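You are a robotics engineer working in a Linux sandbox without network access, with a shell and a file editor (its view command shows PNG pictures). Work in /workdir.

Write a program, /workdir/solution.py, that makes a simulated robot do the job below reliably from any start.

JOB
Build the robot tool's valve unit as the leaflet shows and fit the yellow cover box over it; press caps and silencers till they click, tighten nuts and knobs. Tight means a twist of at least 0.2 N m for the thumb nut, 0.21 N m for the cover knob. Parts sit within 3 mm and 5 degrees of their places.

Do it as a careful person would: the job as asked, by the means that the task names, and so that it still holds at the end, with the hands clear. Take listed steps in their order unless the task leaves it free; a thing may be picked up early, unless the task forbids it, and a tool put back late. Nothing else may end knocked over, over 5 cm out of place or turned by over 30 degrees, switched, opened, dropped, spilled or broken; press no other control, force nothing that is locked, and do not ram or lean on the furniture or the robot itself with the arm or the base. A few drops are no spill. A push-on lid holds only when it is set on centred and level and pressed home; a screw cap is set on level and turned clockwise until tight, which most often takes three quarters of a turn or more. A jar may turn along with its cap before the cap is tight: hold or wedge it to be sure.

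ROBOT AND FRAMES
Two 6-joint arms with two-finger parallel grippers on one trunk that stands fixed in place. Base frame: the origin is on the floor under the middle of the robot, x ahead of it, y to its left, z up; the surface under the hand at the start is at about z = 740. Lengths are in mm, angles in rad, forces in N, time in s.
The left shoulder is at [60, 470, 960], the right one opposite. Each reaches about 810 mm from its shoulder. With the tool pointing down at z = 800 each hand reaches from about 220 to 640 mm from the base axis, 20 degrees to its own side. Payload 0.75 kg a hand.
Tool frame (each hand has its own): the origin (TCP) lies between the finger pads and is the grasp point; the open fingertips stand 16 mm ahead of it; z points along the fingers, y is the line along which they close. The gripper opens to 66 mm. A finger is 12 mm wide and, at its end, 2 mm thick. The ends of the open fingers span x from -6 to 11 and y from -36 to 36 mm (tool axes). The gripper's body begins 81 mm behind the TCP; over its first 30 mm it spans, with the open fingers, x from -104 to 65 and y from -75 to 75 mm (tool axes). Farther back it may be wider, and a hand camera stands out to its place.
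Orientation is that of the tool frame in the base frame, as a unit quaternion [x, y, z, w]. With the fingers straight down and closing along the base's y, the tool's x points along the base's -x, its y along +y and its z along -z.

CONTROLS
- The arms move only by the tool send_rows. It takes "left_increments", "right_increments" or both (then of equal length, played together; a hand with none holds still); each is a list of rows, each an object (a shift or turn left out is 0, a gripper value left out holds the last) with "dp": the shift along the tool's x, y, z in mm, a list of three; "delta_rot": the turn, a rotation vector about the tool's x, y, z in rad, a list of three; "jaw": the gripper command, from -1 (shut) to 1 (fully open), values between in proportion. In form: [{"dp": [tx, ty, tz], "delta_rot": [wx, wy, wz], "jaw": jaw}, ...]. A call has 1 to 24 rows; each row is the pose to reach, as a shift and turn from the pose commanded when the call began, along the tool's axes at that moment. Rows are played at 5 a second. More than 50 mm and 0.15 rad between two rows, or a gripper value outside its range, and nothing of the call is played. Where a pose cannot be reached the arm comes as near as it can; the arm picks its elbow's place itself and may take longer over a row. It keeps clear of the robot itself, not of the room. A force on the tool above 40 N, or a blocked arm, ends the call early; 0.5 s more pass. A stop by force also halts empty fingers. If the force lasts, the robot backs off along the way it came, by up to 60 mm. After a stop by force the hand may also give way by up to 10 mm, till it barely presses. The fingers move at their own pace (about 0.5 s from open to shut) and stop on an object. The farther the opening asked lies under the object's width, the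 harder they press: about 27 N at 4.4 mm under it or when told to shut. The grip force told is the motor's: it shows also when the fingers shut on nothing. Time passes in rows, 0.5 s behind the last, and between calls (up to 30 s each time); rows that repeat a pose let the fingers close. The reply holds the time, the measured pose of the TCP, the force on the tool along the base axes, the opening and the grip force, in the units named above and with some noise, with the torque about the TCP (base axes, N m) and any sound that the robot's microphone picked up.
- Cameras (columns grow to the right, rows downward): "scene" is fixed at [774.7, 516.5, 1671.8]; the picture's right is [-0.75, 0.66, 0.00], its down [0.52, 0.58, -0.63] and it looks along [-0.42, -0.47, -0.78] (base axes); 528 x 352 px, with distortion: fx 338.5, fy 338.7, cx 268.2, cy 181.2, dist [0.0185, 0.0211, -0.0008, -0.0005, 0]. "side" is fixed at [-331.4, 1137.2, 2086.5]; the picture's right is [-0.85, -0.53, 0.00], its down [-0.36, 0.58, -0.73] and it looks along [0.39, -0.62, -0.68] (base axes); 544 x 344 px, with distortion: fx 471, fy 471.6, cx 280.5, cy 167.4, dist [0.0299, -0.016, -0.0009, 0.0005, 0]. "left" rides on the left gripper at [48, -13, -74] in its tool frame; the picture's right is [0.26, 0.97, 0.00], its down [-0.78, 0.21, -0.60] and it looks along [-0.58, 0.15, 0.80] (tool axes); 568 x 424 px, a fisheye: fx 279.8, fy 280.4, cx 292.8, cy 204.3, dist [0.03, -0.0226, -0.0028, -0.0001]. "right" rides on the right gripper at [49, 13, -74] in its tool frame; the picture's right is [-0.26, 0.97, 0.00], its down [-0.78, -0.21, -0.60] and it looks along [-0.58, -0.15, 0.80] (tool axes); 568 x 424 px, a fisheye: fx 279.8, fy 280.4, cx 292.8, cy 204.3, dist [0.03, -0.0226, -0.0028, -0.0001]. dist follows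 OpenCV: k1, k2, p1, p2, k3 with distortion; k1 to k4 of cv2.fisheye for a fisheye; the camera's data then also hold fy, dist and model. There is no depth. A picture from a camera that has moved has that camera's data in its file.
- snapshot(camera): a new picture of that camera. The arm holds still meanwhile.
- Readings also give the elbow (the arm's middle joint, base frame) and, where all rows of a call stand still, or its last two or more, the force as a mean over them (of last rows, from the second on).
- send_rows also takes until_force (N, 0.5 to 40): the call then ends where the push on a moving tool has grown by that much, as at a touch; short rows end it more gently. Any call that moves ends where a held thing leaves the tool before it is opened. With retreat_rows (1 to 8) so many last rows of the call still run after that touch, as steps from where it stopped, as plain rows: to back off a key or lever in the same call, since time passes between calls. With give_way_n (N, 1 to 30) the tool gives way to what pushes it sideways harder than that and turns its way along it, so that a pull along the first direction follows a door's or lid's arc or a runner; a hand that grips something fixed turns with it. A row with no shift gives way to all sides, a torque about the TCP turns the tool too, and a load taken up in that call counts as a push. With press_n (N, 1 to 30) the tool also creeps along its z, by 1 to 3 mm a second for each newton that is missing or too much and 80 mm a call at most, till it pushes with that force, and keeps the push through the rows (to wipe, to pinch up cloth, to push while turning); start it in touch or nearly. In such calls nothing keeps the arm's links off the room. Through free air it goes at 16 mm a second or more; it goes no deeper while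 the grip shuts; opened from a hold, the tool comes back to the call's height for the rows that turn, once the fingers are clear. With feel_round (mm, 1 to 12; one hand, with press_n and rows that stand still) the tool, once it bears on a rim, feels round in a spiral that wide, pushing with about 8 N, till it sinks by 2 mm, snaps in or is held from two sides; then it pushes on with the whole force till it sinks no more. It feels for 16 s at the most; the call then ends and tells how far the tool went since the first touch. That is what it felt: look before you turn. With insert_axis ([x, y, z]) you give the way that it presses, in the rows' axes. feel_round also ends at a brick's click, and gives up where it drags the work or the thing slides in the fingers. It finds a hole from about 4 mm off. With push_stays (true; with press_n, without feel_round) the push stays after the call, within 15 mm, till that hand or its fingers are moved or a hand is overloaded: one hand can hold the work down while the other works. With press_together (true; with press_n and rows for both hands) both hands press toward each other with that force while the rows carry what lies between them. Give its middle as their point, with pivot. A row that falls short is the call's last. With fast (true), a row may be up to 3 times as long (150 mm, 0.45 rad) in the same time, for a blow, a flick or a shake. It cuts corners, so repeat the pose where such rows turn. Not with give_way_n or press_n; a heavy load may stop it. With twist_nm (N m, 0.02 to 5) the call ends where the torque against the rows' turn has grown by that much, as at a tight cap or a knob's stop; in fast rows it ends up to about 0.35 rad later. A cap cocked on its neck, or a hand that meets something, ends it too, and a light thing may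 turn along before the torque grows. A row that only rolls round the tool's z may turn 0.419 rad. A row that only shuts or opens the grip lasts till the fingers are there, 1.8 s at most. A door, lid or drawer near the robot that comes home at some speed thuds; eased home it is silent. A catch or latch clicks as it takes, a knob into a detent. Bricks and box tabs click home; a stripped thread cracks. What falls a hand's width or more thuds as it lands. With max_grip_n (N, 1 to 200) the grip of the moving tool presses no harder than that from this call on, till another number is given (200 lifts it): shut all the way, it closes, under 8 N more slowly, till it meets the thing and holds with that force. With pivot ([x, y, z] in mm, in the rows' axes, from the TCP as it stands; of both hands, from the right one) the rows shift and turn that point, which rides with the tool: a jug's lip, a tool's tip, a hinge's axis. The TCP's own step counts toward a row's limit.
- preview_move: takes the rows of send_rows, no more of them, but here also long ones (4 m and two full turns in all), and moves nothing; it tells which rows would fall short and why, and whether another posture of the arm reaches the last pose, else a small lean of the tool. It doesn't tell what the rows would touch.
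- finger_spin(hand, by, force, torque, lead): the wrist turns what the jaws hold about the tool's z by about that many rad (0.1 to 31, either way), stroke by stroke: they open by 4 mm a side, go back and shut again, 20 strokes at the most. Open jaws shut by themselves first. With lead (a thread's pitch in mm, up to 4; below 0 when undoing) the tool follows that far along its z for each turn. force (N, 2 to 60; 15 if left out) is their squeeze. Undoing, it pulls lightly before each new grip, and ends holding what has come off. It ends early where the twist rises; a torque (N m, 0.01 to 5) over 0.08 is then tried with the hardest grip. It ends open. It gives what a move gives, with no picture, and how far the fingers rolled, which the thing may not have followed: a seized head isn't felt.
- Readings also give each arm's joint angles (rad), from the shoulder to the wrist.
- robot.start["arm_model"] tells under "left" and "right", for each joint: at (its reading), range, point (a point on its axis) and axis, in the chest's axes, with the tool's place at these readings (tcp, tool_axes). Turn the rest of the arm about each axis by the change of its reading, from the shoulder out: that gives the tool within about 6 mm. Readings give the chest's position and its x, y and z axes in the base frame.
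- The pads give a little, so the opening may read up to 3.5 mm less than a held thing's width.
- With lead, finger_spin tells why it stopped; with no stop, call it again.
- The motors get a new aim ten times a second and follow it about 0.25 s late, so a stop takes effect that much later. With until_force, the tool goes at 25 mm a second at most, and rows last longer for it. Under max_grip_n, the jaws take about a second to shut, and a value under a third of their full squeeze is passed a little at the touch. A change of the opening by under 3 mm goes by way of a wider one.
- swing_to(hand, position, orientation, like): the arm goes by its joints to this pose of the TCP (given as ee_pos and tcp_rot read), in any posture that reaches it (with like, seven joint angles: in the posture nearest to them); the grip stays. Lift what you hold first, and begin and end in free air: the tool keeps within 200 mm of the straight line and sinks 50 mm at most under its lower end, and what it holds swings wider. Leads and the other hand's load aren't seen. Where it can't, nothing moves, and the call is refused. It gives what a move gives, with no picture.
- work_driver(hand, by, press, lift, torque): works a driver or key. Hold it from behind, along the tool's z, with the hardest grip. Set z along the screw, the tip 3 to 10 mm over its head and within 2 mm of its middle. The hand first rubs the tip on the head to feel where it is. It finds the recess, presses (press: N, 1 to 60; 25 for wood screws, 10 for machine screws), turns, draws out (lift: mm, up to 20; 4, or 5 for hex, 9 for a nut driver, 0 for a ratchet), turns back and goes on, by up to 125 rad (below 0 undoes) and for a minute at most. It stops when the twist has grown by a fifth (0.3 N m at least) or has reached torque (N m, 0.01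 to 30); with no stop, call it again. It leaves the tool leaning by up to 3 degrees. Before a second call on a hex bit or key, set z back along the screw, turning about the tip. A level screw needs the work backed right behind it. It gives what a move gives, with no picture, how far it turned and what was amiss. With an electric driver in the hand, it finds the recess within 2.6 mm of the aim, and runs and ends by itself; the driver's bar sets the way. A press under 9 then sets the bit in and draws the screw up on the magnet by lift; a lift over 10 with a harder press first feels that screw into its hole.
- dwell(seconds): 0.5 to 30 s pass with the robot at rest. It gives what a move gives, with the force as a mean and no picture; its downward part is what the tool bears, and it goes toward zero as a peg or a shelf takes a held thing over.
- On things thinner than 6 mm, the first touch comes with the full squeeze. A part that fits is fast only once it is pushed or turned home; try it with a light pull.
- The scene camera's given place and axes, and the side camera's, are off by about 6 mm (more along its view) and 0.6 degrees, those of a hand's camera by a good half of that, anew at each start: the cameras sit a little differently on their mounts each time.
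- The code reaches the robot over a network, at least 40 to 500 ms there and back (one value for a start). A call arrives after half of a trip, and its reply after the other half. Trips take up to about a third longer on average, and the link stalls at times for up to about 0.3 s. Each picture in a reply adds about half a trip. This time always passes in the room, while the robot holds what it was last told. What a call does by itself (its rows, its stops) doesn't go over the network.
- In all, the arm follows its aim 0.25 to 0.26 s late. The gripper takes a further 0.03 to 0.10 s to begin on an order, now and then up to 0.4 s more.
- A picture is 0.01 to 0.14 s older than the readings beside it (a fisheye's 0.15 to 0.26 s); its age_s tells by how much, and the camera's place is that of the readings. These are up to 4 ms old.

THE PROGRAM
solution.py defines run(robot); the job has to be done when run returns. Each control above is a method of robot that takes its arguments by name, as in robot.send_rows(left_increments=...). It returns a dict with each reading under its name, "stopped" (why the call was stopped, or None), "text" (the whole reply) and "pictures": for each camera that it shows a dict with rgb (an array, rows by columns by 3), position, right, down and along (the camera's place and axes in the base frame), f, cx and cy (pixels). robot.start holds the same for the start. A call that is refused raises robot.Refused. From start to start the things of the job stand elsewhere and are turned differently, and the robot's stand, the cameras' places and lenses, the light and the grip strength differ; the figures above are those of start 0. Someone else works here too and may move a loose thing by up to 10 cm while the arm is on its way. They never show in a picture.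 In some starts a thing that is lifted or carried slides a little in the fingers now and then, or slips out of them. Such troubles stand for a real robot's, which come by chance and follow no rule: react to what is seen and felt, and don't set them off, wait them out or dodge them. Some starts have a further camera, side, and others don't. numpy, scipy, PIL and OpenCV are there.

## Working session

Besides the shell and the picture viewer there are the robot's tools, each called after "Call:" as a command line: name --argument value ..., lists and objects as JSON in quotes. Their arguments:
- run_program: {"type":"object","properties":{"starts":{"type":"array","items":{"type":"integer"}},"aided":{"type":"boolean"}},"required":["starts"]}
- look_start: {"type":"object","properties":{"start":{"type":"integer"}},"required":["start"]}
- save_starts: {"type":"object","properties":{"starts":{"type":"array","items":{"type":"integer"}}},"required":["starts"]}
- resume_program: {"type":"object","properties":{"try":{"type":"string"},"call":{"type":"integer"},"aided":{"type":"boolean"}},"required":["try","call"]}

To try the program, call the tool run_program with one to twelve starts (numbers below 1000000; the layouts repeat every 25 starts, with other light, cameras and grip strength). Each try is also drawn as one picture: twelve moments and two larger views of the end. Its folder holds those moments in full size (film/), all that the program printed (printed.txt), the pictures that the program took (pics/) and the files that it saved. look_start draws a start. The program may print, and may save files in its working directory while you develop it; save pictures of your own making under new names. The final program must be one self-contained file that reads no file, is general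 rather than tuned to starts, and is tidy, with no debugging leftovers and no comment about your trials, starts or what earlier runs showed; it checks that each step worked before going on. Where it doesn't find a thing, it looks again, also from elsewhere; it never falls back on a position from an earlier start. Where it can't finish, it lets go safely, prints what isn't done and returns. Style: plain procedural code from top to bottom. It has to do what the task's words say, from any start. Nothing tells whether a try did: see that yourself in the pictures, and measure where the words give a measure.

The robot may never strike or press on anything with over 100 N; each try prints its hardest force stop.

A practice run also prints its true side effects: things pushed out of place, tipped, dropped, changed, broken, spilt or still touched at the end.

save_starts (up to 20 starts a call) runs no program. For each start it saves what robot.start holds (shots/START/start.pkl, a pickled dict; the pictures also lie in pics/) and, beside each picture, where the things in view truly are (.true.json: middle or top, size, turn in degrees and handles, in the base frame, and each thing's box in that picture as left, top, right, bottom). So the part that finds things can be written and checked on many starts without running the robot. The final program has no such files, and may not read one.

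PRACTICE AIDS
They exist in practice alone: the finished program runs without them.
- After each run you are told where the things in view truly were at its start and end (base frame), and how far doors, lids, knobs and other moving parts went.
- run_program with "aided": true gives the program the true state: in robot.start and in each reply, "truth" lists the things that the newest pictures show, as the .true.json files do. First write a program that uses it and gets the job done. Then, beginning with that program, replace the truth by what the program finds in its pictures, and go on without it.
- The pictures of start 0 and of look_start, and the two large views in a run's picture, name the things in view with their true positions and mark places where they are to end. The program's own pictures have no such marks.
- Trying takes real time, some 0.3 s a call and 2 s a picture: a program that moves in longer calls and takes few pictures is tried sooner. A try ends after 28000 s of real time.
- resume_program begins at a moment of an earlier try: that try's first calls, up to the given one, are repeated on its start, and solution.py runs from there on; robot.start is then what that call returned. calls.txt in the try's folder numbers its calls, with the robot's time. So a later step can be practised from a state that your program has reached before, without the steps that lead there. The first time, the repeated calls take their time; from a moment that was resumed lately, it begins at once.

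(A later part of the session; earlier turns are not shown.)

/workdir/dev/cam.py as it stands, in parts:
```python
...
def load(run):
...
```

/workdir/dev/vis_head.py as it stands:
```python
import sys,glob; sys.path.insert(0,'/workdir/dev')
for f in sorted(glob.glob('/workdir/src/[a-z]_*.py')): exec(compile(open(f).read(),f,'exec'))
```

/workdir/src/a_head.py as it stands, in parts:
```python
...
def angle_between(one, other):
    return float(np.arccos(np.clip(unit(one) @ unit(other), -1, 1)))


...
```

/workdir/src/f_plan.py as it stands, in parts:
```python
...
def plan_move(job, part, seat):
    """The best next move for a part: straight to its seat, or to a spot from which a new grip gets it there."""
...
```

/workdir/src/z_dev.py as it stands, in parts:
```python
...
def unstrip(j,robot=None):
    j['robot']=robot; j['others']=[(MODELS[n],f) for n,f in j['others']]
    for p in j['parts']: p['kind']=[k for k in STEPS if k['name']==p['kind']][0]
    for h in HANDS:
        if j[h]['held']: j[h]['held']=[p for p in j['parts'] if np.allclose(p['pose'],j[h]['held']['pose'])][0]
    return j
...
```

```bash
cd /workdir; cat src/g_survey.py src/h_find.py
```

```text
# ------------------------------------------------------------------ finding the fixture

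FIXTURE_CENTRE = pose((0, 0, 45))


def guess_fixture(picture):
    """The fixture's rough place from the blue patch in a fixed camera's picture, or None."""
    view = dict(pose=camera_pose(picture), model=picture["model"], dist=picture["dist"],
                focal=np.array([picture["f"], picture["fy"]]), centre=np.array([picture["cx"], picture["cy"]]))
    grid = np.moveaxis(np.mgrid[200:700:4, -450:450:4, 760:761], 0, -1)[:, :, 0].astype(float)
    colours = cv2.remap(picture["rgb"], project(view, grid).astype(np.float32), None, cv2.INTER_LINEAR).astype(float)
    blue = (colours[..., 2] > 1.25 * colours[..., 0]) & (colours[..., 2] > 1.1 * colours[..., 1]) & (colours[..., 2] > 40)
    cover = cv2.blur(blue.astype(np.float32), (51, 67), borderType=cv2.BORDER_CONSTANT)
    return grid[cover > 0.97 * cover.max()].mean(0) if cover.max() > 0.15 else None


def fit_roughly(view, model, frame, around, centre, prior, reach):
    """Like fit, for a model that may lie many pixels off."""
    shift, _ = best_shift(view, model, frame, around, reach)
    pixel = project(view, carry(frame, centre))
    aimed = turned(frame, np.cross(rays(view, pixel), rays(view, pixel + shift)), view["pose"][:3, 3])
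    return fit(view, model, aimed, around, prior, (12, 7, 3.5, 2), frame)


def sight_fingers(job, view):
    """Learns how the camera sits on the hand from the fingers' outlines."""
    arm = job[view["hand"]]
    model, tool = own_fingers(job, view)
    centre = pose(carry(inverse(tool), view["pose"][:3, 3]))
    prior = leeway(tool @ centre, 4.0, 0.5 * DEG)
    best = dict(share=0.0)
    for start in itertools.product((0, -3, 3), (0,), (0, -3, 3)):
        found = fit_roughly(view, model, tool @ pose(start), [], (0, 0, -15), prior, 24)
        best = max(best, found, key=lambda each: each["share"])
        if best["share"] > 0.75:
            break
    say("fingers", best["share"], best["count"], gaps(inverse(tool @ centre) @ best["pose"] @ centre))  # DEV
    if best["share"] > 0.6:
        arm["finger_sights"].append(sighting(best, view, centre, (0.5, 0.15 * DEG)))


def sight_fixture(job, view):
    """Adds the fixture, as this picture shows it, to the calibration; returns whether it was found."""
    arm = job[view["hand"]]
    found = fit_roughly(view, FIXTURE, job["fixture"], [own_fingers(job, view)], (0, 0, 30),
                        leeway(job["fixture"] @ FIXTURE_CENTRE, 25, 4 * DEG), 21 if arm["sights"] else 54)
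    say("fixture", found["share"], found["count"], gaps(inverse(job["fixture"] @ FIXTURE_CENTRE) @ found["pose"] @ FIXTURE_CENTRE) / [1, 1, 1, DEG, DEG, DEG])  # DEV
    if found["share"] < 0.55 or found["count"] < 200:
        return False
    arm["sights"].append(sighting(found, view, FIXTURE_CENTRE, (0.25, 0.05 * DEG)))
    calibrate(job)
    return True


def aimed_at(arm, target, distance, yaw, tilt, slant=0.3):
    """The tool pose that shows a point at a distance, slant rad from the tool's z, in the clear above the fingers."""
    turn = tool_pose((0, 0, 0), yaw, tilt)
    eye = arm["mount"][:3, 3]
    way = Z * np.cos(slant) - unit(eye * (1, 1, 0)) * np.sin(slant)
    return shifted(turn, target - carry(turn, eye + distance * way))


def bearing(arm, point):
    """The direction from the shoulder to a point."""
    out = point - SHOULDER[arm["hand"]]
    return np.arctan2(out[1], out[0])


def calibration_tour(job, arm):
    """Looks at the fixture from several sides, since only that shows the offsets of the joints."""
    views = []
    for yaw, tilt, distance in ((0, -8, 370), (20, 0, 320), (90, -5, 290), (100, 20, 300), (20, 30, 320), (-60, 15, 290)):
        middle = carry(job["fixture"], (0, 0, 40))
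        goal = aimed_at(arm, middle, distance, bearing(arm, middle) + SIDE[arm["hand"]] * yaw * DEG, tilt * DEG, 0.27)
        if travel(job, arm, within_reach(arm, goal)):
            views.append(look(job, arm))
            if len(arm["finger_sights"]) < 2:
                sight_fingers(job, views[-1])
            sight_fixture(job, views[-1])
    return views


SURVEY = dict(left=((110, 190), (110, 460), (-40, 520), (-40, 280), (-190, 150), (-190, 420)),
              right=((110, -110), (90, -350), (-190, -350), (-190, -100)))


def survey_tour(job, arm, height=1010, yaw=0.0):
    """Pictures of this arm's half of the table."""
    views = []
    for offset in SURVEY[arm["hand"]]:
        x, y = np.maximum(job["fixture"][:2, 3] + offset, (235, -np.inf))
        if travel(job, arm, within_reach(arm, tool_pose((x, y, height), yaw))):
            views.append(look(job, arm))
            if in_picture(views[-1], project(views[-1], job["fixture"][:3, 3]), 20):
                sight_fixture(job, views[-1])
    return views


def placed_anew(job, views):
    """The views with their cameras where the latest calibration puts them."""
    for view in views:
        arm = job[view["hand"]]
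        view.update(pose=tool_of(arm, view["joints"]) @ mount_of(arm), span=table_span(job))
    return views

# ------------------------------------------------------------------ finding things by their colours

GRAIN, FLOOR_STEP = 3, 4.0


def limbs(arm, joints):
    upper = about(2, joints[0]) @ about(1, joints[1])
    shoulder = SHOULDER[arm["hand"]]
    return [(UPPER_LIMB, pose(shoulder, upper)), (LOWER_LIMB, pose(shoulder + upper @ UPPER_ARM, upper @ about(1, joints[2])))]


def expect(job, view, scene):
    """Notes in a view, at a coarse grain, the depth and paint of the robot and of the things already known."""
    arm, other = job[view["hand"]], job[other_hand(view["hand"])]
    pixels = np.moveaxis(np.mgrid[0:view["rgb"].shape[1]:GRAIN, 0:view["rgb"].shape[0]:GRAIN], 0, -1)
    view["ways"] = np.float32(rays(view, pixels))
    robot = ([own_fingers(job, view), (WHOLE_HAND, tool_of(other, view["other_joints"]))]
             + limbs(arm, view["joints"]) + limbs(other, view["other_joints"]))
    depth, paint, _ = trace(view, robot, view["ways"].reshape(-1, 3))
    hidden = np.isfinite(depth).reshape(pixels.shape[:2]) | ~in_picture(view, pixels)
    view["depth"] = np.where(cv2.dilate(np.uint8(hidden), np.ones((3, 3), np.uint8)), np.float32(0), np.float32(np.inf))
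    view["paint"] = np.uint8(paint).reshape(hidden.shape)
    expect_also(view, scene)


def in_front(view, model, frame):
    """The coarse pixels in which a thing would hide what is expected, with its depth and paint there."""
    corners = unit(carry(frame, np.concatenate([piece["corners"] for piece in model])) - view["pose"][:3, 3])
    middle = unit(corners.mean(0))
    near = np.nonzero(view["ways"] @ np.float32(middle) > (corners @ middle).min() - 0.001)
    depth, paint, _ = trace(view, [(model, frame)], view["ways"][near])
    nearer = depth < view["depth"][near]
    return (near[0][nearer], near[1][nearer]), depth[nearer], paint[nearer]


def expect_also(view, scene):
    for model, frame in scene:
        pixels, depth, paint = in_front(view, model, frame)
        view["depth"][pixels], view["paint"][pixels] = depth, OTHER if model is LEAFLET else paint


def support(views, model, frame):
    """How much the pictures speak for a thing at a pose, and how many pixels of it they show."""
    total = area = 0.0
    for view in views:
        pixels, _, paint = in_front(view, model, frame)
        cells = view["cell"][GRAIN * pixels[1], GRAIN * pixels[0]]
        total += GRAIN ** 2 * (ODDS[cells, paint] - ODDS[cells, view["paint"][pixels]]).sum()
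        area += GRAIN ** 2 * len(paint)
    return dict(total=total, area=area)


def sample(view, points):
    """For points in the room: their colour cells, the odds of what was expected there, and how many pixels a square mm takes."""
    pixels, out = project(view, points), points - view["pose"][:3, 3]
    coarse = tuple(np.clip(pixels[..., k] / GRAIN + 0.5, 0, view["depth"].shape[k] - 1).astype(int) for k in (0, 1))
    square, cells = np.einsum("...i,...i", out, out), cells_at(view, pixels)
    return cells, ODDS[cells, view["paint"][coarse]], (square < (view["depth"][coarse] + 3) ** 2) * view["focal"][0] ** 2 / square


def evidence(views, surface, frames):
    """A quick estimate of the support for each of several poses that lie close together."""
    normals = surface["normals"] @ frames[0, :3, :3].T
    paints = np.where((surface["paints"] == METAL) & (normals[:, 2] < 0.6), MIRROR, surface["paints"])
    total = np.zeros(len(frames))
    for view in views:
        facing = (normals * unit(view["pose"][:3, 3] - carry(frames[0], surface["points"]))).sum(1)
        front = facing > 0.05
        cells, expected, scale = sample(view, surface["points"][front] @ frames[:, :3, :3].transpose(0, 2, 1) + frames[:, None, :3, 3])
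        total += (scale * (ODDS[cells, paints[front]] - expected)) @ (surface["areas"] * facing)[front]
    return total


def climb(views, surface, frame, steps, turning=True):
    """Shifts and turns a pose on the table, by ever finer steps, to where the evidence is best."""
    reach = np.linalg.norm(surface["points"] - surface["points"].mean(0), axis=1).max()
    moves = np.array([move for move in itertools.product((0, -1, 1), (0, -1, 1), (0, -1, 1)[:3 if turning else 1])
                      if not move[2] or not any(move[:2])])
    for step in steps:
        for _ in range(16):
            middle = carry(frame, surface["points"].mean(0))
            frames = np.array([shifted(turned(frame, Z * turn / reach, middle), (x, y, 0)) for x, y, turn in moves * step])
            best = np.argmax(evidence(views, surface, frames))
            frame = frames[best]
            if best == 0:
                break
    return frame


def likely_poses(views, kind, rest, count):
    """The poses on the table at which all pictures show a kind's paints instead of what was expected."""
    low, high = views[0]["span"]
    grid = np.moveaxis(np.mgrid[low[0]:high[0]:FLOOR_STEP, low[1]:high[1]:FLOOR_STEP], 0, -1)
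    shown = kind["skin"]["areas"] * np.maximum(kind["skin"]["normals"] @ rest[2, :3] + 0.15, 0)
    middle = np.average(carry(rest, kind["skin"]["points"]), 0, shown)
    points = np.concatenate([grid, np.full(grid.shape[:2] + (1,), TABLE_Z + middle[2])], -1)
    odds = ODDS[:, np.bincount(kind["skin"]["paints"], shown, OTHER + 1) > 0.25 * shown.sum()].max(1)
    total, area = np.zeros((2,) + grid.shape[:2], np.float32)
    for view in views:
        near = np.linalg.norm(grid - view["pose"][:2, 3], axis=-1) < 420
        cells, expected, scale = sample(view, points[near])
        total[near] += scale * (odds[cells] - expected)
        area[near] += scale
    half = np.sqrt(3 * np.average((carry(rest, kind["skin"]["points"]) - middle) ** 2, 0, shown))[:2]
    steps = 1 if kind["round"] and rest[2, 2] > 0.9 else int(max(12, 2.5 * half.max() / half.min()))
    reach = int(length(half) / FLOOR_STEP) + 1
    around = np.moveaxis(np.mgrid[-reach:reach + 1, -reach:reach + 1], 0, -1) * FLOOR_STEP
    prints = [np.clip((half - abs(around @ turn[:2, :2])) / FLOOR_STEP + 0.5, 0, 1).prod(-1)
              for turn in about(2, np.arange(steps) * np.pi / steps)]
    merits = np.array([cv2.filter2D(total / (area + 0.3), -1, each / each.sum(), borderType=cv2.BORDER_CONSTANT) for each in prints])
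    merit, frames = merits.max(0), []
    while len(frames) < count and merit.max() > 0.25:
        cell = np.unravel_index(np.argmax(merit), merit.shape)
        yaw = np.argmax(merits[:, cell[0], cell[1]]) * np.pi / steps
        frames.append(pose(points[cell], Z * yaw) @ pose(-middle) @ rest)
        merit[(abs((grid - grid[cell]) @ about(2, yaw)[:2, :2]) < half + 10).all(-1)] = 0
    return frames


def showing(views, kind, frame):
    """The few views that show most of a part."""
    areas = np.array([sample(view, carry(frame, kind["skin"]["points"][::5]))[2].mean() for view in views])
    return [views[k] for k in np.argsort(-areas)[:6] if areas[k] > 0.15 * areas.max()]


def upward(surface, frame):
    return {key: values[surface["normals"] @ frame[2, :3] > 0.4] for key, values in surface.items()}


def settled(views, kind, frame):
    """The best pose near a likely one, tried at all turns and both ways round."""
    views, turning = showing(views, kind, frame), len(kind["turns"]) < 24 or frame[2, 2] < 0.9
    if frame[2, 2] < 0.9:
        top = upward(kind["skin"], frame)
        middle = carry(frame, top["points"].mean(0))
        frames = np.array([shifted(turned(frame, Z * yaw * DEG, middle), (x, y, 0))
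                           for yaw in range(0, 360, 15) for x in (0, -6, 6) for y in (0, -6, 6)])
        frame = frames[np.argmax(evidence(views, top, frames))]
    tries = [climb(views, kind["skin"], frame, (3, 1.5, 0.7), turning)]
    if len(kind["turns"]) == 1 and frame[2, 2] > 0.9:
        flipped = turned(tries[0], Z * np.pi, carry(tries[0], kind["middle"]))
        tries += [flipped, climb(views, kind["skin"], flipped, (3, 1.5, 0.7))]
        tries.append(turned(tries[2], Z * np.pi, carry(tries[2], kind["middle"])))
    tries = [dict(support(views, kind["model"], frame), pose=frame) for frame in tries]
    return dict(max(tries, key=lambda each: each["total"]), kind=kind, views=views,
                tries=tries,  # DEV
                )


def standing_leeway(kind, frame, shift, rise, turn):
    return leeway(pose(carry(frame, kind["middle"])), (shift, shift, rise), (0.4 * DEG, 0.4 * DEG, turn))


def polished(job, views, kind, frame):
    """A pose made finer by the edges that several views show."""
    prior = standing_leeway(kind, frame, 5, 0.1, 8 * DEG if len(kind["turns"]) < 24 or frame[2, 2] < 0.9 else 0.001)
    weights, pull = np.diag(prior["spread"] ** -2.0), np.zeros(6)
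    for view in views:
        found = fit(view, kind["model"], frame, [own_fingers(job, view)] + scene_of(job), prior, (5, 3, 2))
        if found["share"] > 0.55:
            weight = np.linalg.inv(found["doubt"] + np.diag([0.7] * 3 + [0.3 * DEG] * 3) ** 2)
            weights, pull = weights + weight, pull + weight @ gaps(inverse(prior["frame"]) @ found["pose"] @ inverse(frame) @ prior["frame"])
    change = np.linalg.solve(weights, pull)
    return shifted(turned(frame, Z * change[5], prior["frame"][:3, 3]), change[:3] * (1, 1, 0))


def find_parts(job, views, kinds):
    """Adds the missing parts of these kinds to the job, the best seen first; each explains away its own pixels."""
    def missing(kind):
        return len(kind["seats"]) - sum(part["kind"] is kind for part in job["parts"])

    finds = [settled(views, kind, frame) for kind in kinds if missing(kind) for rest in kind["rests"]
             for frame in likely_poses(views, kind, rest, sum(map(missing, kinds)) + 2)]
    while True:
        finds = [find for find in finds if missing(find["kind"]) and find["total"] > 0.5 * find["area"] + 30]
        if not finds:
            break
        best = max(finds, key=lambda each: each["total"])
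        job["parts"].append(dict(kind=best["kind"], pose=polished(job, best["views"][:4], best["kind"], best["pose"]), placed=False))
        job["parts"][-1].update(total=best["total"], area=best["area"], tries=best["tries"], rivals=[(f["kind"]["name"], round(f["total"])) for f in finds if f is not best and length(f["pose"][:3, 3] - best["pose"][:3, 3]) < 20])  # DEV
        found = [(best["kind"]["model"], job["parts"][-1]["pose"])]
        if best["kind"] is BAR and not any(model is BAR_REST for model, _ in job["others"]):
            job["others"].append((BAR_REST, found[0][1]))
            found.append(job["others"][-1])
        for view in views:
            expect_also(view, found)
        finds = [find for find in finds if length(carry(find["pose"], find["kind"]["middle"])
                                                  - carry(best["pose"], best["kind"]["middle"])) > 16]
        for find in finds:
            if length(find["pose"][:3, 3] - best["pose"][:3, 3]) < 250:
                find.update(support(find["views"], find["kind"]["model"], find["pose"]))


def find_fittings(job, views):
    """Finds the edge of the robot's own base, the white rack beside the fixture and the leaflet behind it."""
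    fits = [fit(view, ROBOT_BASE[:1], np.eye(4), [own_fingers(job, view)], leeway(np.eye(4), (8, 0.01, 0.01), 1e-4), (14, 7, 3, 2))
            for view in views if view["pose"][0, 3] < 290]
    job["others"] = [(ROBOT_BASE, pose(X * np.median([each["pose"][0, 3] for each in fits if each["share"] > 0.6 and each["count"] > 30] or [0])))]
    say("base", job["others"][0][1][0, 3])  # DEV
    for view in views:
        expect(job, view, scene_of(job))
    for model, offset, spacing in ((RACK, (93.5, 300, 0), 7), (LEAFLET, (265, -20, 0), 16)):
        found = climb(views, upward(skin(model, spacing), np.eye(4)), job["fixture"] @ pose(offset), (24, 12, 6, 3, 1.5))
        say("fitting", gaps(inverse(job["fixture"]) @ found)[[0, 1, 5]] / [1, 1, DEG])  # DEV
        job["others"].append((model, found))
        for view in views:
            expect_also(view, job["others"][-1:])


FAMILIES = ((COVER,), (BAR,), (BLOCK, VALVE), (NUT, SILENCER, CAP), (COIL, KNOB))
```

```bash
cd /workdir; cat src/i_handle.py src/j_run.py src/z_dev.py; cat dev/t28.py
```

```text
# ------------------------------------------------------------------ taking a part and setting it down

def fit_roughly_at(job, view, part, prior, reach, frame=None):
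    around = [own_fingers(job, view)] + scene_of(job, part)
    frame = part["pose"] if frame is None else frame
    found = fit_roughly(view, part["kind"]["model"], frame, around, part["kind"]["middle"], prior, reach)
    say("   fit", part["kind"]["name"], "%.2f" % found["share"], found["count"], gaps(inverse(prior["frame"]) @ found["pose"] @ inverse(frame) @ prior["frame"]) / UNITS, np.sqrt(np.diag(found["doubt"])) / UNITS)  # DEV
    trace_fit(view, part["kind"]["model"], found["pose"], around)  # DEV
    return found


def sight_part(job, view, part):
    """Measures a loose part anew from close by; returns whether it is there."""
    kind = part["kind"]
    turning = len(kind["turns"]) < 24 or part["pose"][2, 2] < 0.9
    found = fit_roughly_at(job, view, part, standing_leeway(kind, part["pose"], 6, 1.2, 6 * DEG if turning else 0.001), 24)
    expect(job, view, scene_of(job, part))
    backing = support([view], kind["model"], found["pose"])
    say("   support %.2f" % (backing["total"] / (backing["area"] + 1)), backing["area"])  # DEV
    if found["share"] < 0.45 or backing["total"] < -0.2 * backing["area"]:
        return False
    part["pose"] = found["pose"]
    return True


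def sight_held(job, view, part):
    """Measures how a part sits in the hand."""
    tool = own_fingers(job, view)[1]
    prior = leeway(tool @ pose(PAD), (1.0, 0.7, 1.2), np.array([1.2, 3, 1.2]) * DEG)
    found = fit_roughly_at(job, view, part, prior, 12, tool @ part["as_taken"])
    if found["share"] < 0.6 or found["strayed"] > 4:
        prior = leeway(tool @ pose(PAD), (5, 1.0, 5), np.array([2, 12, 2]) * DEG)
        slid = fit_roughly_at(job, view, part, prior, 36, tool @ part["as_taken"])
        if slid["share"] > found["share"] + 0.05:
            found, part["as_taken"] = slid, inverse(tool) @ slid["pose"]
    if found["share"] > 0.4:
        part["in_hand"] = inverse(tool) @ found["pose"]


def fixture_shift(job, view, part, frame):
    """By what this very picture shows the fixture to be off, with a part at a pose in front of it."""
    around = [own_fingers(job, view), (part["kind"]["model"], frame)] + scene_of(job, part)[1:]
    prior = leeway(pose(view["pose"][:3, 3]), 2.5, 0.3 * DEG)
    found = fit_roughly(view, FIXTURE, job["fixture"], around, (0, 0, DECK), prior, 12)
    say("   fixture", "%.2f" % found["share"], found["count"], gaps(inverse(prior["frame"]) @ found["pose"] @ inverse(job["fixture"]) @ prior["frame"]) / UNITS, np.sqrt(np.diag(found["doubt"])) / UNITS)  # DEV
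    trace_fit(view, FIXTURE, found["pose"], around)  # DEV
    return found["pose"] @ inverse(job["fixture"]) if found["share"] > 0.45 and found["count"] > 60 else np.eye(4)


def go(job, arm, goal, pace=12.0, opening=None, **options):
    """Straight to a pose nearby."""
    return play(job, arm, straight(tool_of(arm), goal, pace), opening, **options)


def come_down(job, arm, goal, height, tolerance, opening=None):
    """Down to a height above a pose, correcting its aim on the way till it is right above it."""
    for left in (4, 2, 1, 0):
        go(job, arm, shifted(goal, Z * (height + left)), 10, opening)
        if length((tool_of(arm) - goal)[:2, 3]) < tolerance and abs((tool_of(arm) - goal)[2, 3] - height - 2) < 3:
            break


def lower(job, arm, goal, pace, **options):
    """Straight down from right above the goal."""
    above = shifted(goal, Z * (tool_of(arm) - goal)[2, 3])
    return play(job, arm, straight(above, goal, pace), **options)


def press(job, arm, force, rows=6, **options):
    """Pushes straight down with a force."""
    down = -tool_of(arm)[2, :3]
    reply = note(job, job["robot"].send_rows(**{arm["hand"] + "_increments": [dict(dp=[0, 0, 0])] * rows},
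                                             press_n=force, insert_axis=down.tolist(), **options))
    trace_call(job, arm, tool_of(arm), reply, dict(options, press=force), rows)  # DEV
    lose_track(arm, force)
    return reply


def holds(arm, grip):
    return -4.5 < arm["width"] - grip["width"] < 3


def let_go(job, arm, opening, height):
    """Opens the fingers and draws them up."""
    play(job, arm, [tool_of(arm)] * 3, opening, learn=False)
    arm["held"] = None
    goal = within_reach(arm, shifted(tool_of(arm), Z * height), 0.01)
    play(job, arm, straight(tool_of(arm), goal, 12) + [goal])


def viewpoint(arm, kind, frame, tool):
    """The pose above a grip from which the camera sees the whole part."""
    behind = carry(inverse(tool) @ frame, kind["corners"])[:, 0].max()
    hover = shifted(tool, Z * rise_for(kind, frame, tool))
    return within_reach(arm, shifted(hover, (unit(tool[:3, 0] * (1, 1, 0)) + Z) * max(behind - 45, 0)), 0.02)


def pick(job, move):
    """Takes a part; returns whether the hand holds it."""
    arm, part, grip = move["arm"], move["part"], move["grip"]
    kind, part["pose"] = part["kind"], move["source"]
    if not travel(job, arm, viewpoint(arm, kind, part["pose"], part["pose"] @ grip["tool"]), OPEN):
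        return False
    view = look(job, arm)
    if not sight_part(job, view, part):
        search(job, arm, part, view)
        return False
    change = gaps(inverse(move["source"]) @ part["pose"])
    if length(change[:3]) > 9 or length(change[3:]) > 12 * DEG:
        return False
    tool = part["pose"] @ grip["tool"]
    come_down(job, arm, tool, rise_for(kind, part["pose"], tool) - 16, 1.6, move["opening"])
    lower(job, arm, tool, 7)
    if length((tool_of(arm) - tool)[:3, 3]) > 1.8:
        play(job, arm, [tool], learn=False)
    play(job, arm, [tool] * 4, 0, learn=False)
    off = gaps(pose(-PAD) @ inverse(tool_of(arm)) @ tool @ pose(PAD))
    part["in_hand"] = part["as_taken"] = pose(PAD + off[:3] * (1, 0, 1), Y * off[4]) @ pose(-PAD) @ inverse(grip["tool"])
    if holds(arm, grip):
        arm["held"] = part
        go(job, arm, shifted(tool, Z * 30))
    if not holds(arm, grip):
        let_go(job, arm, move["opening"], 45)
    return arm["held"] is part


def height_over(arm, part, seat):
    return (tool_of(arm) @ part["in_hand"] - seat)[2, 3]


def aim_at_seat(job, move, height):
    """Holds the part above its seat and looks; returns the seat as that picture shows it."""
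    arm, part = move["arm"], move["part"]
    goal = shifted(move["seat"] @ inverse(part["in_hand"]), Z * height)
    play(job, arm, straight(tool_of(arm), goal, 8) + [goal])
    view = look(job, arm)
    sight_held(job, view, part)
    return fixture_shift(job, view, part, tool_of(arm) @ part["in_hand"]) @ move["seat"]


def seat_part(job, move):
    """Lowers the held part into its seat, feeling for it where it sticks; returns whether it went in."""
    arm, part = move["arm"], move["part"]
    kind = part["kind"]
    depth = kind["entry"] if kind["fixing"] == "screw" else 0
    for attempt in range(4):
        seat = aim_at_seat(job, move, kind["entry"] + 11)
        if not holds(arm, move["grip"]):
            return False
        goal = seat @ inverse(part["in_hand"])
        come_down(job, arm, goal, kind["entry"] + 2, 0.7)
        heard = lower(job, arm, shifted(goal, Z * (depth - 3)), 3.5, learn=False)["text"]
        say("   left", (tool_of(arm) - goal)[:3, 3])  # DEV
        if height_over(arm, part, seat) > depth + 4:
            heard += press(job, arm, 8, feel_round=4)["text"]
            say("   left", (tool_of(arm) - goal)[:3, 3])  # DEV
        if kind["fixing"] == "click" and "snap" not in heard:
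            heard += press(job, arm, 20)["text"]
            say("   left", (tool_of(arm) - goal)[:3, 3])  # DEV
        if "snap" in heard if kind["fixing"] == "click" else height_over(arm, part, seat) < depth + 2.5:
            return True
    return False


def tighten(job, move):
    arm = move["arm"]
    for _ in range(4):
        reply = note(job, job["robot"].finger_spin(hand=arm["hand"], by=31, force=15, torque=0.3, lead=1.25))
        trace_call(job, arm, move["seat"] @ move["grip"]["tool"], reply, "spin", 0)  # DEV
        if reply["stopped"]:
            break
    lose_track(arm)
    return True


def put(job, move):
    """Sets the held part down where the move ends; returns whether it is now fitted."""
    arm, part = move["arm"], move["part"]
    kind, goal = part["kind"], move["seat"] @ inverse(part["in_hand"])
    travel(job, arm, shifted(goal, Z * (move["final"] * kind["entry"] + 24)))
    if move["final"]:
        part["placed"] = seat_part(job, move)
        if part["placed"] and kind["fixing"] == "screw":
            tighten(job, move)
    else:
        sight_held(job, look(job, arm), part)
        goal = move["seat"] @ inverse(part["in_hand"])
        come_down(job, arm, goal, 5, 3)
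        lower(job, arm, shifted(goal, -Z * 2.5), 3.5, learn=False)
    part["pose"] = move["seat"]
    let_go(job, arm, move["release"], rise_for(kind, part["pose"], goal))
    if move["final"]:
        view = look(job, arm)
        seat = fixture_shift(job, view, part, move["seat"]) @ move["seat"]
        fit_roughly_at(job, view, part, leeway(pose(carry(seat, kind["middle"])), 3, 3 * DEG), 18, seat)
    return part["placed"]


def search(job, arm, part, view):
    say("   LOST", part["kind"]["name"])  # DEV
    job["parts"] = [each for each in job["parts"] if each is not part]
    views = [view]
    for yaw in (-0.5, 0.5):
        goal = aimed_at(arm, part["pose"][:3, 3], 330, bearing(arm, part["pose"][:3, 3]) + yaw, 0)
        if travel(job, arm, within_reach(arm, goal), OPEN):
            views.append(look(job, arm))
    for view in views:
        expect(job, view, scene_of(job))
    find_parts(job, views, (part["kind"],))


def install(job, kind, seat):
    """Brings a part of a kind to a seat, by way of the table where it needs a new grip; returns whether it is fitted."""
    for _ in range(8):
        moves = [plan_move(job, part, seat) for part in job["parts"] if part["kind"] is kind and not part["placed"]]
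        if not moves:
            return False
        move = min(moves, key=lambda each: each["cost"])
        trace_move(move)  # DEV
        if not np.isfinite(move["cost"]):
            return False
        if pick(job, move) and put(job, move):
            return True
    return False

# ------------------------------------------------------------------ the job

def explore(robot):
    """Calibrates the arms and finds everything on the table."""
    job = dict(robot=robot, parts=[], **{hand: new_arm(robot.start, hand) for hand in HANDS})
    job["fixture_guess"] = guess_fixture(robot.start["pictures"]["scene"])
    job["fixture"] = pose((*job["fixture_guess"][:2], TABLE_Z))
    job["others"] = [(ROBOT_BASE, np.eye(4)), (UNEXPLORED, job["fixture"])]
    views = []
    for hand in HANDS:
        views += calibration_tour(job, job[hand]) + survey_tour(job, job[hand])
    find_fittings(job, placed_anew(job, views))
    for kinds in FAMILIES:
        find_parts(job, views, kinds)
    trace_parts(job)  # DEV
    return job


def assemble(job):
    for kind in STEPS:
        for seat in kind["seats"][sum(part["kind"] is kind and part["placed"] for part in job["parts"]):]:
            checkpoint(job)  # DEV
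            if not install(job, kind, seat):
                print("Not done: the", kind["name"], "and all that follows it.")
                return


def run(robot):
    job = explore(robot)
    assemble(job)
    for hand in HANDS:
        travel(job, job[hand], PARKED[hand], OPEN)
import os,pickle,time,sys
_log=None; UNITS=np.array([1,1,1,DEG,DEG,DEG]); _t0=time.time()
def say(*a):
    global _log
    if _log is None: _log=open('trace.txt','w'); np.set_printoptions(precision=2,suppress=True,linewidth=200)
    print(*a,file=_log,flush=True)
def extra(r):
    keys=('time_s','left_','right_','chest','left joints','right joints','stops so far')
    return ' | '.join(l for l in r['text'].split('\n') if l.strip() and not l.startswith(keys) and l!=r['stopped'])
def trace_call(job,arm,goal,reply,options,rows):
    job['calls']=job.get('calls',0)+1; h=arm['hand']; T=tool_of(arm)
    say('  #%d t=%.0f %s'%(job['calls'],reply['time_s'],h[0]),'%2d'%rows,sys._getframe(2).f_code.co_name,T[:3,3].round(1),'off',(T[:3,3]-goal[:3,3]).round(1),'%.1f deg'%(length(turn_of(inverse(goal)@T))/DEG),'F',np.round(reply[h+'_contact_force']),'w',reply[h+'_width'],'g',reply[h+'_finger_force'],options or '',reply['stopped'] or '',extra(reply))
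    job.setdefault('log',[]).append((job['calls'],h,arm['joints'],arm['command'],joints_for(arm,goal),arm['sag'],reply[h+'_contact_force'],reply[h+'_wrist_torque']))
def trace_picture(job,arm,picture,view):
    job['calls']=job.get('calls',0)+1; n=job['npic']=job.get('npic',-1)+1; view['n']=n
    os.makedirs('v',exist_ok=True)
    pickle.dump(dict(picture=picture,joints=view['joints'],hand=arm['hand'],width=arm['width'],pose=view['pose'],job=strip(job,('sights','log'))),open('v/%03d.pkl'%n,'wb'))
    say('  #%d picture %d %s'%(job['calls'],n,arm['hand']))
MODELS=dict(ROBOT_BASE=ROBOT_BASE,RACK=RACK,LEAFLET=LEAFLET,BAR_REST=BAR_REST,UNEXPLORED=UNEXPLORED)
def strip(x,drop=()):
    if isinstance(x,dict): return {k:(v['name'] if k=='kind' else [([n for n in MODELS if MODELS[n] is m][0],f) for m,f in v] if k=='others' else strip(v,drop)) for k,v in x.items() if k not in('robot','model','edges','view','views','tries')+drop}
    if isinstance(x,list): return [strip(v,drop) for v in x]
    return x
def unstrip(j,robot=None):
    j['robot']=robot; j['others']=[(MODELS[n],f) for n,f in j['others']]
    for p in j['parts']: p['kind']=[k for k in STEPS if k['name']==p['kind']][0]
    for h in HANDS:
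        if j[h]['held']: j[h]['held']=[p for p in j['parts'] if np.allclose(p['pose'],j[h]['held']['pose'])][0]
    return j
def checkpoint(job):
    os.makedirs('c',exist_ok=True); pickle.dump(strip(job),open('c/%d.pkl'%job['calls'],'wb'))
    say('CHECKPOINT',job['calls'],'cpu %.0f real %.0f'%(time.process_time(),time.time()-_t0))
def trace_move(m):
    p=m['part']; g=m['grip']['tool']
    say('== plan',p['kind']['name'],m['arm']['hand'],'cost %.1f'%m['cost'],'final' if m['final'] else 'REGRIP','w',m['grip']['width'],'tilt %.0f>%.0f'%tuple(angle_between((F@g)[:3,2],-Z)/DEG for F in(m['source'],m['seat'])),m['source'][:3,3].round(),m['seat'][:3,3].round(),m['opening'],m['release'])
def trace_parts(job):
    say('fixture',job['fixture'][:2,3],turn_of(job['fixture'])[2]/DEG)
    U=np.r_[[DEG]*6,1,1,1,[DEG]*3,1,1,1,DEG,DEG]
    for h in HANDS: say(h,job[h]['errors']/U)
    for p in job['parts']: say('part %-15s'%p['kind']['name'],carry(p['pose'],p['kind']['middle']).round(1),'yaw %.0f'%(np.arctan2(p['pose'][1,0],p['pose'][0,0])/DEG),'LYING' if p['pose'][2,2]<.9 else '','mean %.2f area %.0f'%(p['total']/p['area'],p['area']),p['rivals'])
    say('parts',len(job['parts']))
def trace_fit(view,model,frame,around):
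    if 'n' not in view: return
    if 'im' not in view: view['im']=view['rgb'].copy()
    e=outline(view,model,frame,around,3.0)
    for u in np.round(project(view,carry(frame,e['points']))).astype(int): view['im'][u[1],u[0]]=(255,0,255)
    cv2.imwrite('v/%03d.png'%view['n'],view['im'][:,:,::-1])
NAMES={'air valve':VALVE,'exhaust silencer':SILENCER,'blanking block':BLOCK,'clamp bar':BAR,'thumb nut':NUT,'solenoid coil':COIL,'coil cap':CAP,'yellow cover':COVER,'cover knob':KNOB}
def truth_parts(th):
    out=[]
    for t in th:
        k=NAMES[t['name']]; F=pose((*t['centre'][:2],740),Z*(t['yaw']+90)*DEG)
        out.append(dict(kind=k,pose=F@(k['rests'][0] if t['tilt']<30 else k['rests'][-1]),placed=False,truth=t))
    return out
exec(open('/workdir/dev/vis.py').read())
FX=pickle.load(open('tmp/layouts.pkl','rb'))
print([(k['name'],len(k['skin']['points'])) for k in STEPS],len(hand_points(30)))
for s in map(int,sys.argv[1:]):
    st=pickle.load(open(f'shots/{s}/start.pkl','rb')); F,th=FX[s]
    job=dict(fixture=pose((*F,740)),parts=truth_parts(th),**{h:new_arm(st,h) for h in HANDS})
    job['others']=[(RACK,job['fixture']@pose((93.5,300,0))),(LEAFLET,job['fixture']@pose((265,-20,0)))]+[(BAR_REST,p['pose']) for p in job['parts'] if p['kind'] is BAR]
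    print('layout',s,F); out=[]; t0=time.time()
    for k in STEPS:
        for seat in k['seats']:
            c=[p for p in job['parts'] if p['kind'] is k and not p['placed']]
            if not c: job['parts'].append(dict(kind=k,pose=job['fixture']@seat,placed=True)); continue
            p=c[0]; txt=k['name'][:4]+('L' if p['pose'][2,2]<.9 else '')+':'
            for n in range(3):
                m=plan_move(job,p,seat); T=p['pose']@m['take']
                txt+=' %s%.0f>%.0f%s(%.1f)'%(m['arm']['hand'][0],angle_between(T[:3,2],-Z)/DEG,angle_between(m['give'][:3,2],-Z)/DEG,'' if m['final'] else '@%d,%d'%tuple(m['target'][:2,3]),m['cost'])
                p['pose']=m['target']
                if m['final'] or not np.isfinite(m['cost']): break
            p.update(pose=job['fixture']@seat,placed=True); out.append(txt)
    print('  ',' | '.join(out),'%.0fs'%(time.time()-t0))
```

```bash
cd /workdir; cat > dev/t53.py <<'EOF'
exec(open('/workdir/dev/vis_head.py').read())
for s in map(int,sys.argv[1:]):
    job=unstrip(pickle.load(open(f'tmp/found_{s}.pkl','rb')))
    print('layout',s,job['fixture'][:2,3].round()); out=[]; t0=time.time()
    for k in STEPS:
        for seat in k['seats']:
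            c=[p for p in job['parts'] if p['kind'] is k and not p['placed']]
            if not c: out.append('MISSING'); continue
            txt=''
            for n in range(4):
                m=min([plan_move(job,p,seat) for p in c],key=lambda m:m['cost']); p=m['part']; g=m['grip']['tool']
                if not txt: txt=k['name'][-4:]+('L' if p['pose'][2,2]<.9 else '')+':'
                txt+=' %s%.0f>%.0f%s(%.1f)'%(m['arm']['hand'][0],angle_between((m['source']@g)[:3,2],-Z)/DEG,angle_between((m['seat']@g)[:3,2],-Z)/DEG,'' if m['final'] else '@%d,%d'%tuple(m['seat'][:2,3]),m['cost'])
                p['pose']=m['seat']
                if m['final'] or not np.isfinite(m['cost']): break
            p.update(pose=job['fixture']@seat,placed=True); out.append(txt)
    print('  ',' | '.join(out),'%.0fs'%(time.time()-t0),flush=True)
EOF
(python dev/t53.py 0 1 2 3 4 6 7 8 > tmp/p1.txt 2>&1 &  python dev/t53.py 9 10 11 12 13 14 15 18 23 > tmp/p2.txt 2>&1; wait); cat tmp/p1.txt tmp/p2.txt
```

```text
layout 0 [383. -50.]
Traceback (most recent call last):
  File "/workdir/dev/t53.py", line 11, in <module>
    m=min([plan_move(job,p,seat) for p in c],key=lambda m:m['cost']); p=m['part']; g=m['grip']['tool']
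           ~~~~~~~~~^^^^^^^^^^^^
  File "/workdir/src/f_plan.py", line 162, in plan_move
    take[hand]["cost"] += 0.3 * job[hand]["parked"]
                                ~~~~~~~~~^^^^^^^^^^
KeyError: 'parked'
layout 9 [ 437. -101.]
Traceback (most recent call last):
  File "/workdir/dev/t53.py", line 11, in <module>
    m=min([plan_move(job,p,seat) for p in c],key=lambda m:m['cost']); p=m['part']; g=m['grip']['tool']
           ~~~~~~~~~^^^^^^^^^^^^
  File "/workdir/src/f_plan.py", line 162, in plan_move
    take[hand]["cost"] += 0.3 * job[hand]["parked"]
                                ~~~~~~~~~^^^^^^^^^^
KeyError: 'parked'
```

```bash
cd /workdir; sed -i "s/^    print('layout',s,job\['fixture'\]/    [job[h].setdefault('parked',False) for h in HANDS]; print('layout',s,job['fixture']/" dev/t53.py
(python dev/t53.py 0 1 2 3 4 6 7 8 > tmp/p1.txt 2>&1 &  python dev/t53.py 9 10 11 12 13 14 15 18 23 > tmp/p2.txt 2>&1; wait); cat tmp/p1.txt tmp/p2.txt
```

```text
layout 0 [383. -50.]
   ncer: l8>8(0.4) | ncer: l24>24(1.7) | alve: l0>0(1.1) | alve: l0>0(1.7) | alve: r24>24@300,-260(8.1) r0>0(0.9) | lock: l16>16(1.5) |  bar: l8>8(2.5) |  nut: r0>0(0.4) |  nut: r0>0(0.6) | coil: l0>0(0.7) | coil: l8>8(1.3) | coil: r8>8(1.1) | cap: l0>0(1.0) | cap: r8>8(1.2) | cap: r8>8(1.2) | over: r8>8(0.3) | knob: r0>0@240,-60(6.3) l0>0(0.7) | knob: r0>0(1.7) 74s
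layout 1 [436.  97.]
   ncer: l0>0(0.7) | ncer: l40>40(5.5) | alve: l0>0(1.1) | alve: l8>8(1.1) | alve: l0>0(1.3) | lock: l24>24(3.4) |  bar: l0>0(2.1) |  nut: l0>0(0.7) |  nut: l0>0(0.8) | coil: l0>0(1.0) | coil: l0>0(1.1) | coil: l8>8(1.0) | cap: l0>0(1.2) | cap: l0>0(1.3) | cap: l0>0(1.2) | over: r0>0@450,-260(35.2) r0>0@450,-260(35.0) r0>0@450,-260(35.0) r0>0@450,-260(35.0) | knob: r8>8@250,-50(6.3) l0>0(0.7) | knob: r16>16(9.8) 64s
layout 2 [383.  51.]
   ncer: l0>0(0.5) | ncer: r24>24(1.9) | alve: l0>0(1.2) | alve: l8>8(1.6) | alve: l24>24(4.6) | lock: l8>8(1.2) |  bar: l0>0(2.0) |  nut: r16>16@240,0(7.1) l0>0(0.8) |  nut: l8>8@240,0(7.1) r0>0(0.5) | coil: l0>0(1.0) | coil: l16>16(1.7) | coil: l16>16(1.9) | cap: l0>0(1.2) | cap: l8>8(1.4) | cap: l0>0(1.5) | over: r24>24(2.2) | knob: l0>0(1.2) | knob: r0>0(1.6) 61s
layout 3 [428.   0.]
   ncer: l24>24(2.0) | ncer: r35>35(3.7) | alve: l0>0(1.5) | alveL: l30>40@280,60(10.3) r8>8(0.8) | alveL: l90>65(inf) | lock: l8>8(1.0) |  bar: l0>0(2.8) |  nut: r0>0@240,-60(5.8) l0>0(0.7) |  nut: r24>24@270,-100(8.5) r0>0(0.4) | coil: l0>0(1.0) | coil: l24>24(3.2) | coil: l45>45(7.1) | cap: l0>0(1.2) | cap: l8>8(1.5) | cap: l16>16(2.2) | over: r24>24(2.0) | knob: r0>0@240,-60(5.9) l0>0(0.7) | knob: r0>0(6.4) 57s
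layout 4 [440.   1.]
   ncer: l8>8(0.4) | ncer: l24>24(1.6) | alve: l0>0(1.1) | alve: l45>45@310,340(11.9) l0>0(1.0) | alveL: l90>65(inf) | lock: l8>8(1.0) |  bar: l0>0(2.5) |  nut: l0>0(0.5) |  nut: r30>30@250,-80(9.6) r0>0(0.4) | coil: l0>0(0.7) | coil: l8>8(0.9) | coil: l24>24(2.2) | cap: l0>0(0.9) | cap: l8>8(1.1) | cap: l16>16(2.2) | over: r24>24(2.2) | knob: r0>0@250,-50(5.9) l0>0(0.5) | knob: r0>0(0.5) 74s
layout 6 [433. 102.]
   ncer: l0>0(0.5) | ncer: l0>0(0.5) | alve: l0>0(1.3) | alve: l8>8(1.2) | alve: l8>8(1.3) | lock: l16>16(1.8) |  bar: l0>0(2.0) |  nut: l8>8@280,110(6.7) l0>0(0.7) |  nut: r16>16@280,110(7.1) l0>0(0.7) | coil: l0>0(1.0) | coil: l0>0(1.1) | coil: l0>0(0.8) | cap: l0>0(1.2) | cap: l0>0(1.4) | cap: r24>24(2.9) | over: r0>0@350,-300(35.1) r0>0@350,-300(35.0) r0>0@350,-300(35.0) r0>0@350,-300(35.0) | knob: l0>0(0.8) | knob: r16>16(9.8) 66s
layout 7 [ 383. -153.]
   ncer: r0>0(0.5) | ncer: r16>16(1.5) | alve: r8>8(1.0) | alve: l30>30(6.7) | alve: l0>0@360,50(7.0) r8>8(1.3) | lock: r8>8(1.0) |  bar: r16>16(3.6) |  nut: r0>0(0.4) |  nut: r0>0(0.5) | coil: l24>24(2.4) | coil: l30>30(4.4) | coil: l24>24@320,40(7.9) r0>0(0.5) | cap: r0>0(0.9) | cap: l30>30(4.3) | cap: l0>0@240,20(7.1) r0>0(0.9) | over: r0>0(0.4) | knob: r0>0(0.9) | knob: l40>40@240,30(11.3) r0>0(0.4) 58s
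layout 8 [431. -51.]
   ncer: l16>16(1.8) | ncer: l30>30(3.7) | alve: l8>8(2.5) | alve: l35>35@280,-10(10.5) r8>8(0.7) | alve: l65>65(inf) | lock: l24>24(3.2) |  bar: r16>16(2.2) |  nut: r0>0@240,-60(5.9) l0>0(0.8) |  nut: r0>0(0.4) | coil: l8>8(1.2) | coil: l16>16(1.9) | coil: l30>30(3.5) | cap: l8>8(1.4) | cap: l16>16(1.8) | cap: l30>30(4.0) | over: r16>16(0.8) | knob: l65>65(inf) | knob: l65>65(inf) 46s
layout 9 [ 437. -101.]
   ncer: l30>30(3.1) | ncer: l45>45(6.5) | alve: l30>30(5.8) | alve: l24>24(3.6) | alveL: l35>55@249,-50(14.8) r8>8(1.0) | lock: l0>0@250,-50(6.4) r8>8(1.2) |  bar: r0>0(1.7) |  nut: r0>0(0.5) |  nut: r0>0(0.4) | coil: l24>24(2.1) | coil: l30>30(3.2) | coil: l40>40(6.0) | cap: l24>24(3.2) | cap: l30>30(3.8) | cap: r30>30(4.6) | over: r0>0(0.4) | knob: r16>16(9.9) | knob: l65>65(inf) 54s
layout 10 [430.   1.]
   ncer: l8>8(0.5) | ncerL: l160>65(inf) | alve: l0>0(1.0) | alve: l0>0(1.1) | alve: l30>30(5.9) | lock: l8>8(0.9) |  bar: l0>0(2.5) |  nut: l0>0(0.4) |  nut: r0>0(0.6) | coil: l0>0(0.7) | coil: l16>16(1.4) | coil: l24>24(2.3) | cap: l0>0(0.9) | cap: l8>8(1.1) | cap: r0>0(1.2) | over: r24>24(1.7) | knob: r8>8@240,-60(6.2) l0>0(0.5) | knob: l65>65(inf) 52s
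layout 11 [ 431. -201.]
   ncer: l0>0@270,-50(5.5) r0>0(0.2) | ncer: l0>0@270,-50(5.5) r0>0(0.2) | alve: r0>0(1.0) | alve: l0>0@330,10(6.4) r8>8(0.8) | alve: l30>30@330,10(9.4) r0>0(1.0) | lock: l35>35@330,9(10.4) r8>8(0.7) |  bar: r0>0(1.4) |  nut: r0>0(0.5) |  nut: r16>16@310,-10(6.9) r0>0(0.4) | coil: r8>8(1.0) | coil: r30>30(3.6) | coil: l0>0@240,-60(6.2) r0>0(0.5) | cap: r16>16(1.8) | cap: r30>30(4.2) | cap: r30>30(4.9) | over: r0>0(0.2) | knob: r0>0(0.5) | knob: r8>8@240,-60(6.4) r0>0(0.5) 73s
layout 12 [428. 103.]
   ncer: l0>0(0.2) | ncerL: l160>65(inf) | alve: l0>0(1.0) | alve: l8>8(1.0) | alve: l0>0(1.3) | lock: l40>40@300,-80(10.7) l8>8(0.9) |  bar: l0>0(1.7) |  nut: l0>0(0.4) |  nut: l0>0(0.4) | coil: l0>0(0.7) | coil: l0>0(0.8) | coil: l24>24(2.0) | cap: l0>0(0.9) | cap: l0>0(0.9) | cap: l0>0(0.9) | over: r0>0@340,-310(35.2) r0>0@340,-310(35.0) r0>0@340,-310(35.0) r0>0@340,-310(35.0) | knob: r0>0@240,-60(5.9) l0>0(0.4) | knob: r16>16(9.9) 50s
layout 13 [482. 103.]
   ncer: l0>0(0.5) | ncer: l16>16(2.0) | alve: l0>0(1.3) | alve: l16>16(2.3) | alve: l35>35@260,50(10.4) l0>0(1.2) | lock: l16>16(1.8) |  bar: l0>0(2.0) |  nut: r0>0@240,-60(5.9) l0>0(0.8) |  nut: r16>16(10.4) | coil: l0>0(1.0) | coil: l0>0(1.1) | coil: l8>8(1.0) | cap: l0>0(1.2) | cap: l0>0(1.2) | cap: l8>8(1.4) | over: r0>0@450,-250(35.0) r0>0@450,-250(35.0) r0>0@450,-250(35.0) r0>0@450,-250(35.0) | knob: r30>30@290,110(9.0) l0>0(0.7) | knob: l65>65(inf) 67s
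layout 14 [430.   1.]
   ncer: l8>8(0.7) | ncer: l24>24(2.1) | alve: l0>0(1.5) | alve: l0>0(1.5) | alve: l16>16(2.6) | lock: l8>8(1.2) |  bar: l0>0(2.8) |  nut: l0>0(0.7) |  nut: r0>0(0.5) | coil: l0>0(1.0) | coil: l8>8(1.2) | coil: l24>24(2.7) | cap: l0>0(1.2) | cap: l8>8(1.4) | cap: l16>16(2.8) | over: r24>24(1.8) | knob: r24>24@240,-60(8.5) l0>0(0.7) | knob: l65>65(inf) 57s
layout 15 [434. -49.]
   ncer: r8>8(0.9) | ncer: l30>30(2.9) | alve: l8>8(1.7) | alve: l16>16(2.0) | alve: l16>16@250,40(7.0) r0>0(1.1) | lock: l24>24(3.0) |  bar: l16>16(3.3) |  nut: r0>0@240,30(5.9) l0>0(0.5) |  nut: r16>16@240,30(7.3) r0>0(0.5) | coil: l8>8(0.9) | coil: r0>0(1.0) | coil: l45>45(6.8) | cap: r8>8(1.1) | cap: l16>16(2.2) | cap: r24>24(3.0) | over: r16>16(1.0) | knob: r8>8@250,-50(12.7) l8>8(6.9) | knob: r16>16@250,-50(8.9) r0>0(0.5) 45s
layout 18 [444. 104.]
   ncer: l0>0(0.4) | ncer: l24>24(1.8) | alve: l0>0(1.1) | alve: l16>16(1.4) | alveL: l35>55@270,-40(13.5) l0>0(1.1) | lock: l16>16(1.8) |  bar: l0>0(1.7) |  nut: l0>0(0.4) |  nut: l0>0(0.5) | coil: l0>0(0.7) | coil: l0>0(0.8) | coil: l0>0(0.5) | cap: l0>0(1.0) | cap: l8>8(1.1) | cap: l24>24(2.9) | over: r0>0@530,-200(35.1) r0>0@530,-200(35.0) r0>0@530,-200(35.0) r0>0@530,-200(35.0) | knob: r0>0@260,-50(5.9) l0>0(0.4) | knob: l65>65(inf) 58s
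layout 23 [434. -98.]
   ncer: r8>8(0.4) | ncer: r35>35(4.7) | alve: l30>30(6.3) | alve: l24>24(3.6) | alveL: l90>65(inf) | lock: l0>0@250,-40(6.2) r8>8(0.9) |  bar: r30>30(5.0) |  nut: r0>0(0.4) |  nut: r0>0(0.4) | coil: l24>24(2.3) | coil: l30>30(3.0) | coil: l40>40(5.8) | cap: r0>0(0.9) | cap: r0>0(1.0) | cap: r16>16(1.6) | over: r8>8(0.6) | knob: r16>16(9.8) | knob: r0>0(0.7) 43s
```

```bash
cd /workdir; cat > solution.py <<'EOF'
exec(open('/workdir/dev/vis_head.py').read())
EOF
cat dev/sheet.py; ls runs | tail -3
```

```text
import sys,cv2,pickle,os,numpy as np
sys.path.insert(0,'/workdir/dev'); from cam import tile
run=sys.argv[1]; ims=[]; crop=os.environ.get('CROP')
for a in sys.argv[2:]:
    r=run
    if ':' in a: r,a=a.split(':')
    for n in (range(int(a.split('-')[0]),int(a.split('-')[1])+1) if '-' in a else [int(a)]):
        f=f'/workdir/runs/{r}/v/{n:03d}'
        if not os.path.exists(f+'.pkl'): continue
        im=cv2.imread(f+'.png')[:,:,::-1] if os.path.exists(f+'.png') and not os.environ.get('RAW') else pickle.load(open(f+'.pkl','rb'))['picture']['rgb']
        im=(255*(im/255.)**.75).astype(np.uint8)
        if crop: x0,y0,x1,y1=map(int,crop.split(',')); im=im[y0:y1,x0:x1]
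        im=np.ascontiguousarray(im); cv2.putText(im,str(n),(4,16),0,.55,(255,255,0),2); ims.append(im)
n=int(os.environ.get('N',3)); tile(ims,n,'/workdir/tmp/a.png',float(os.environ.get('K',1)))
011_start6
011_start7
011_start8
```

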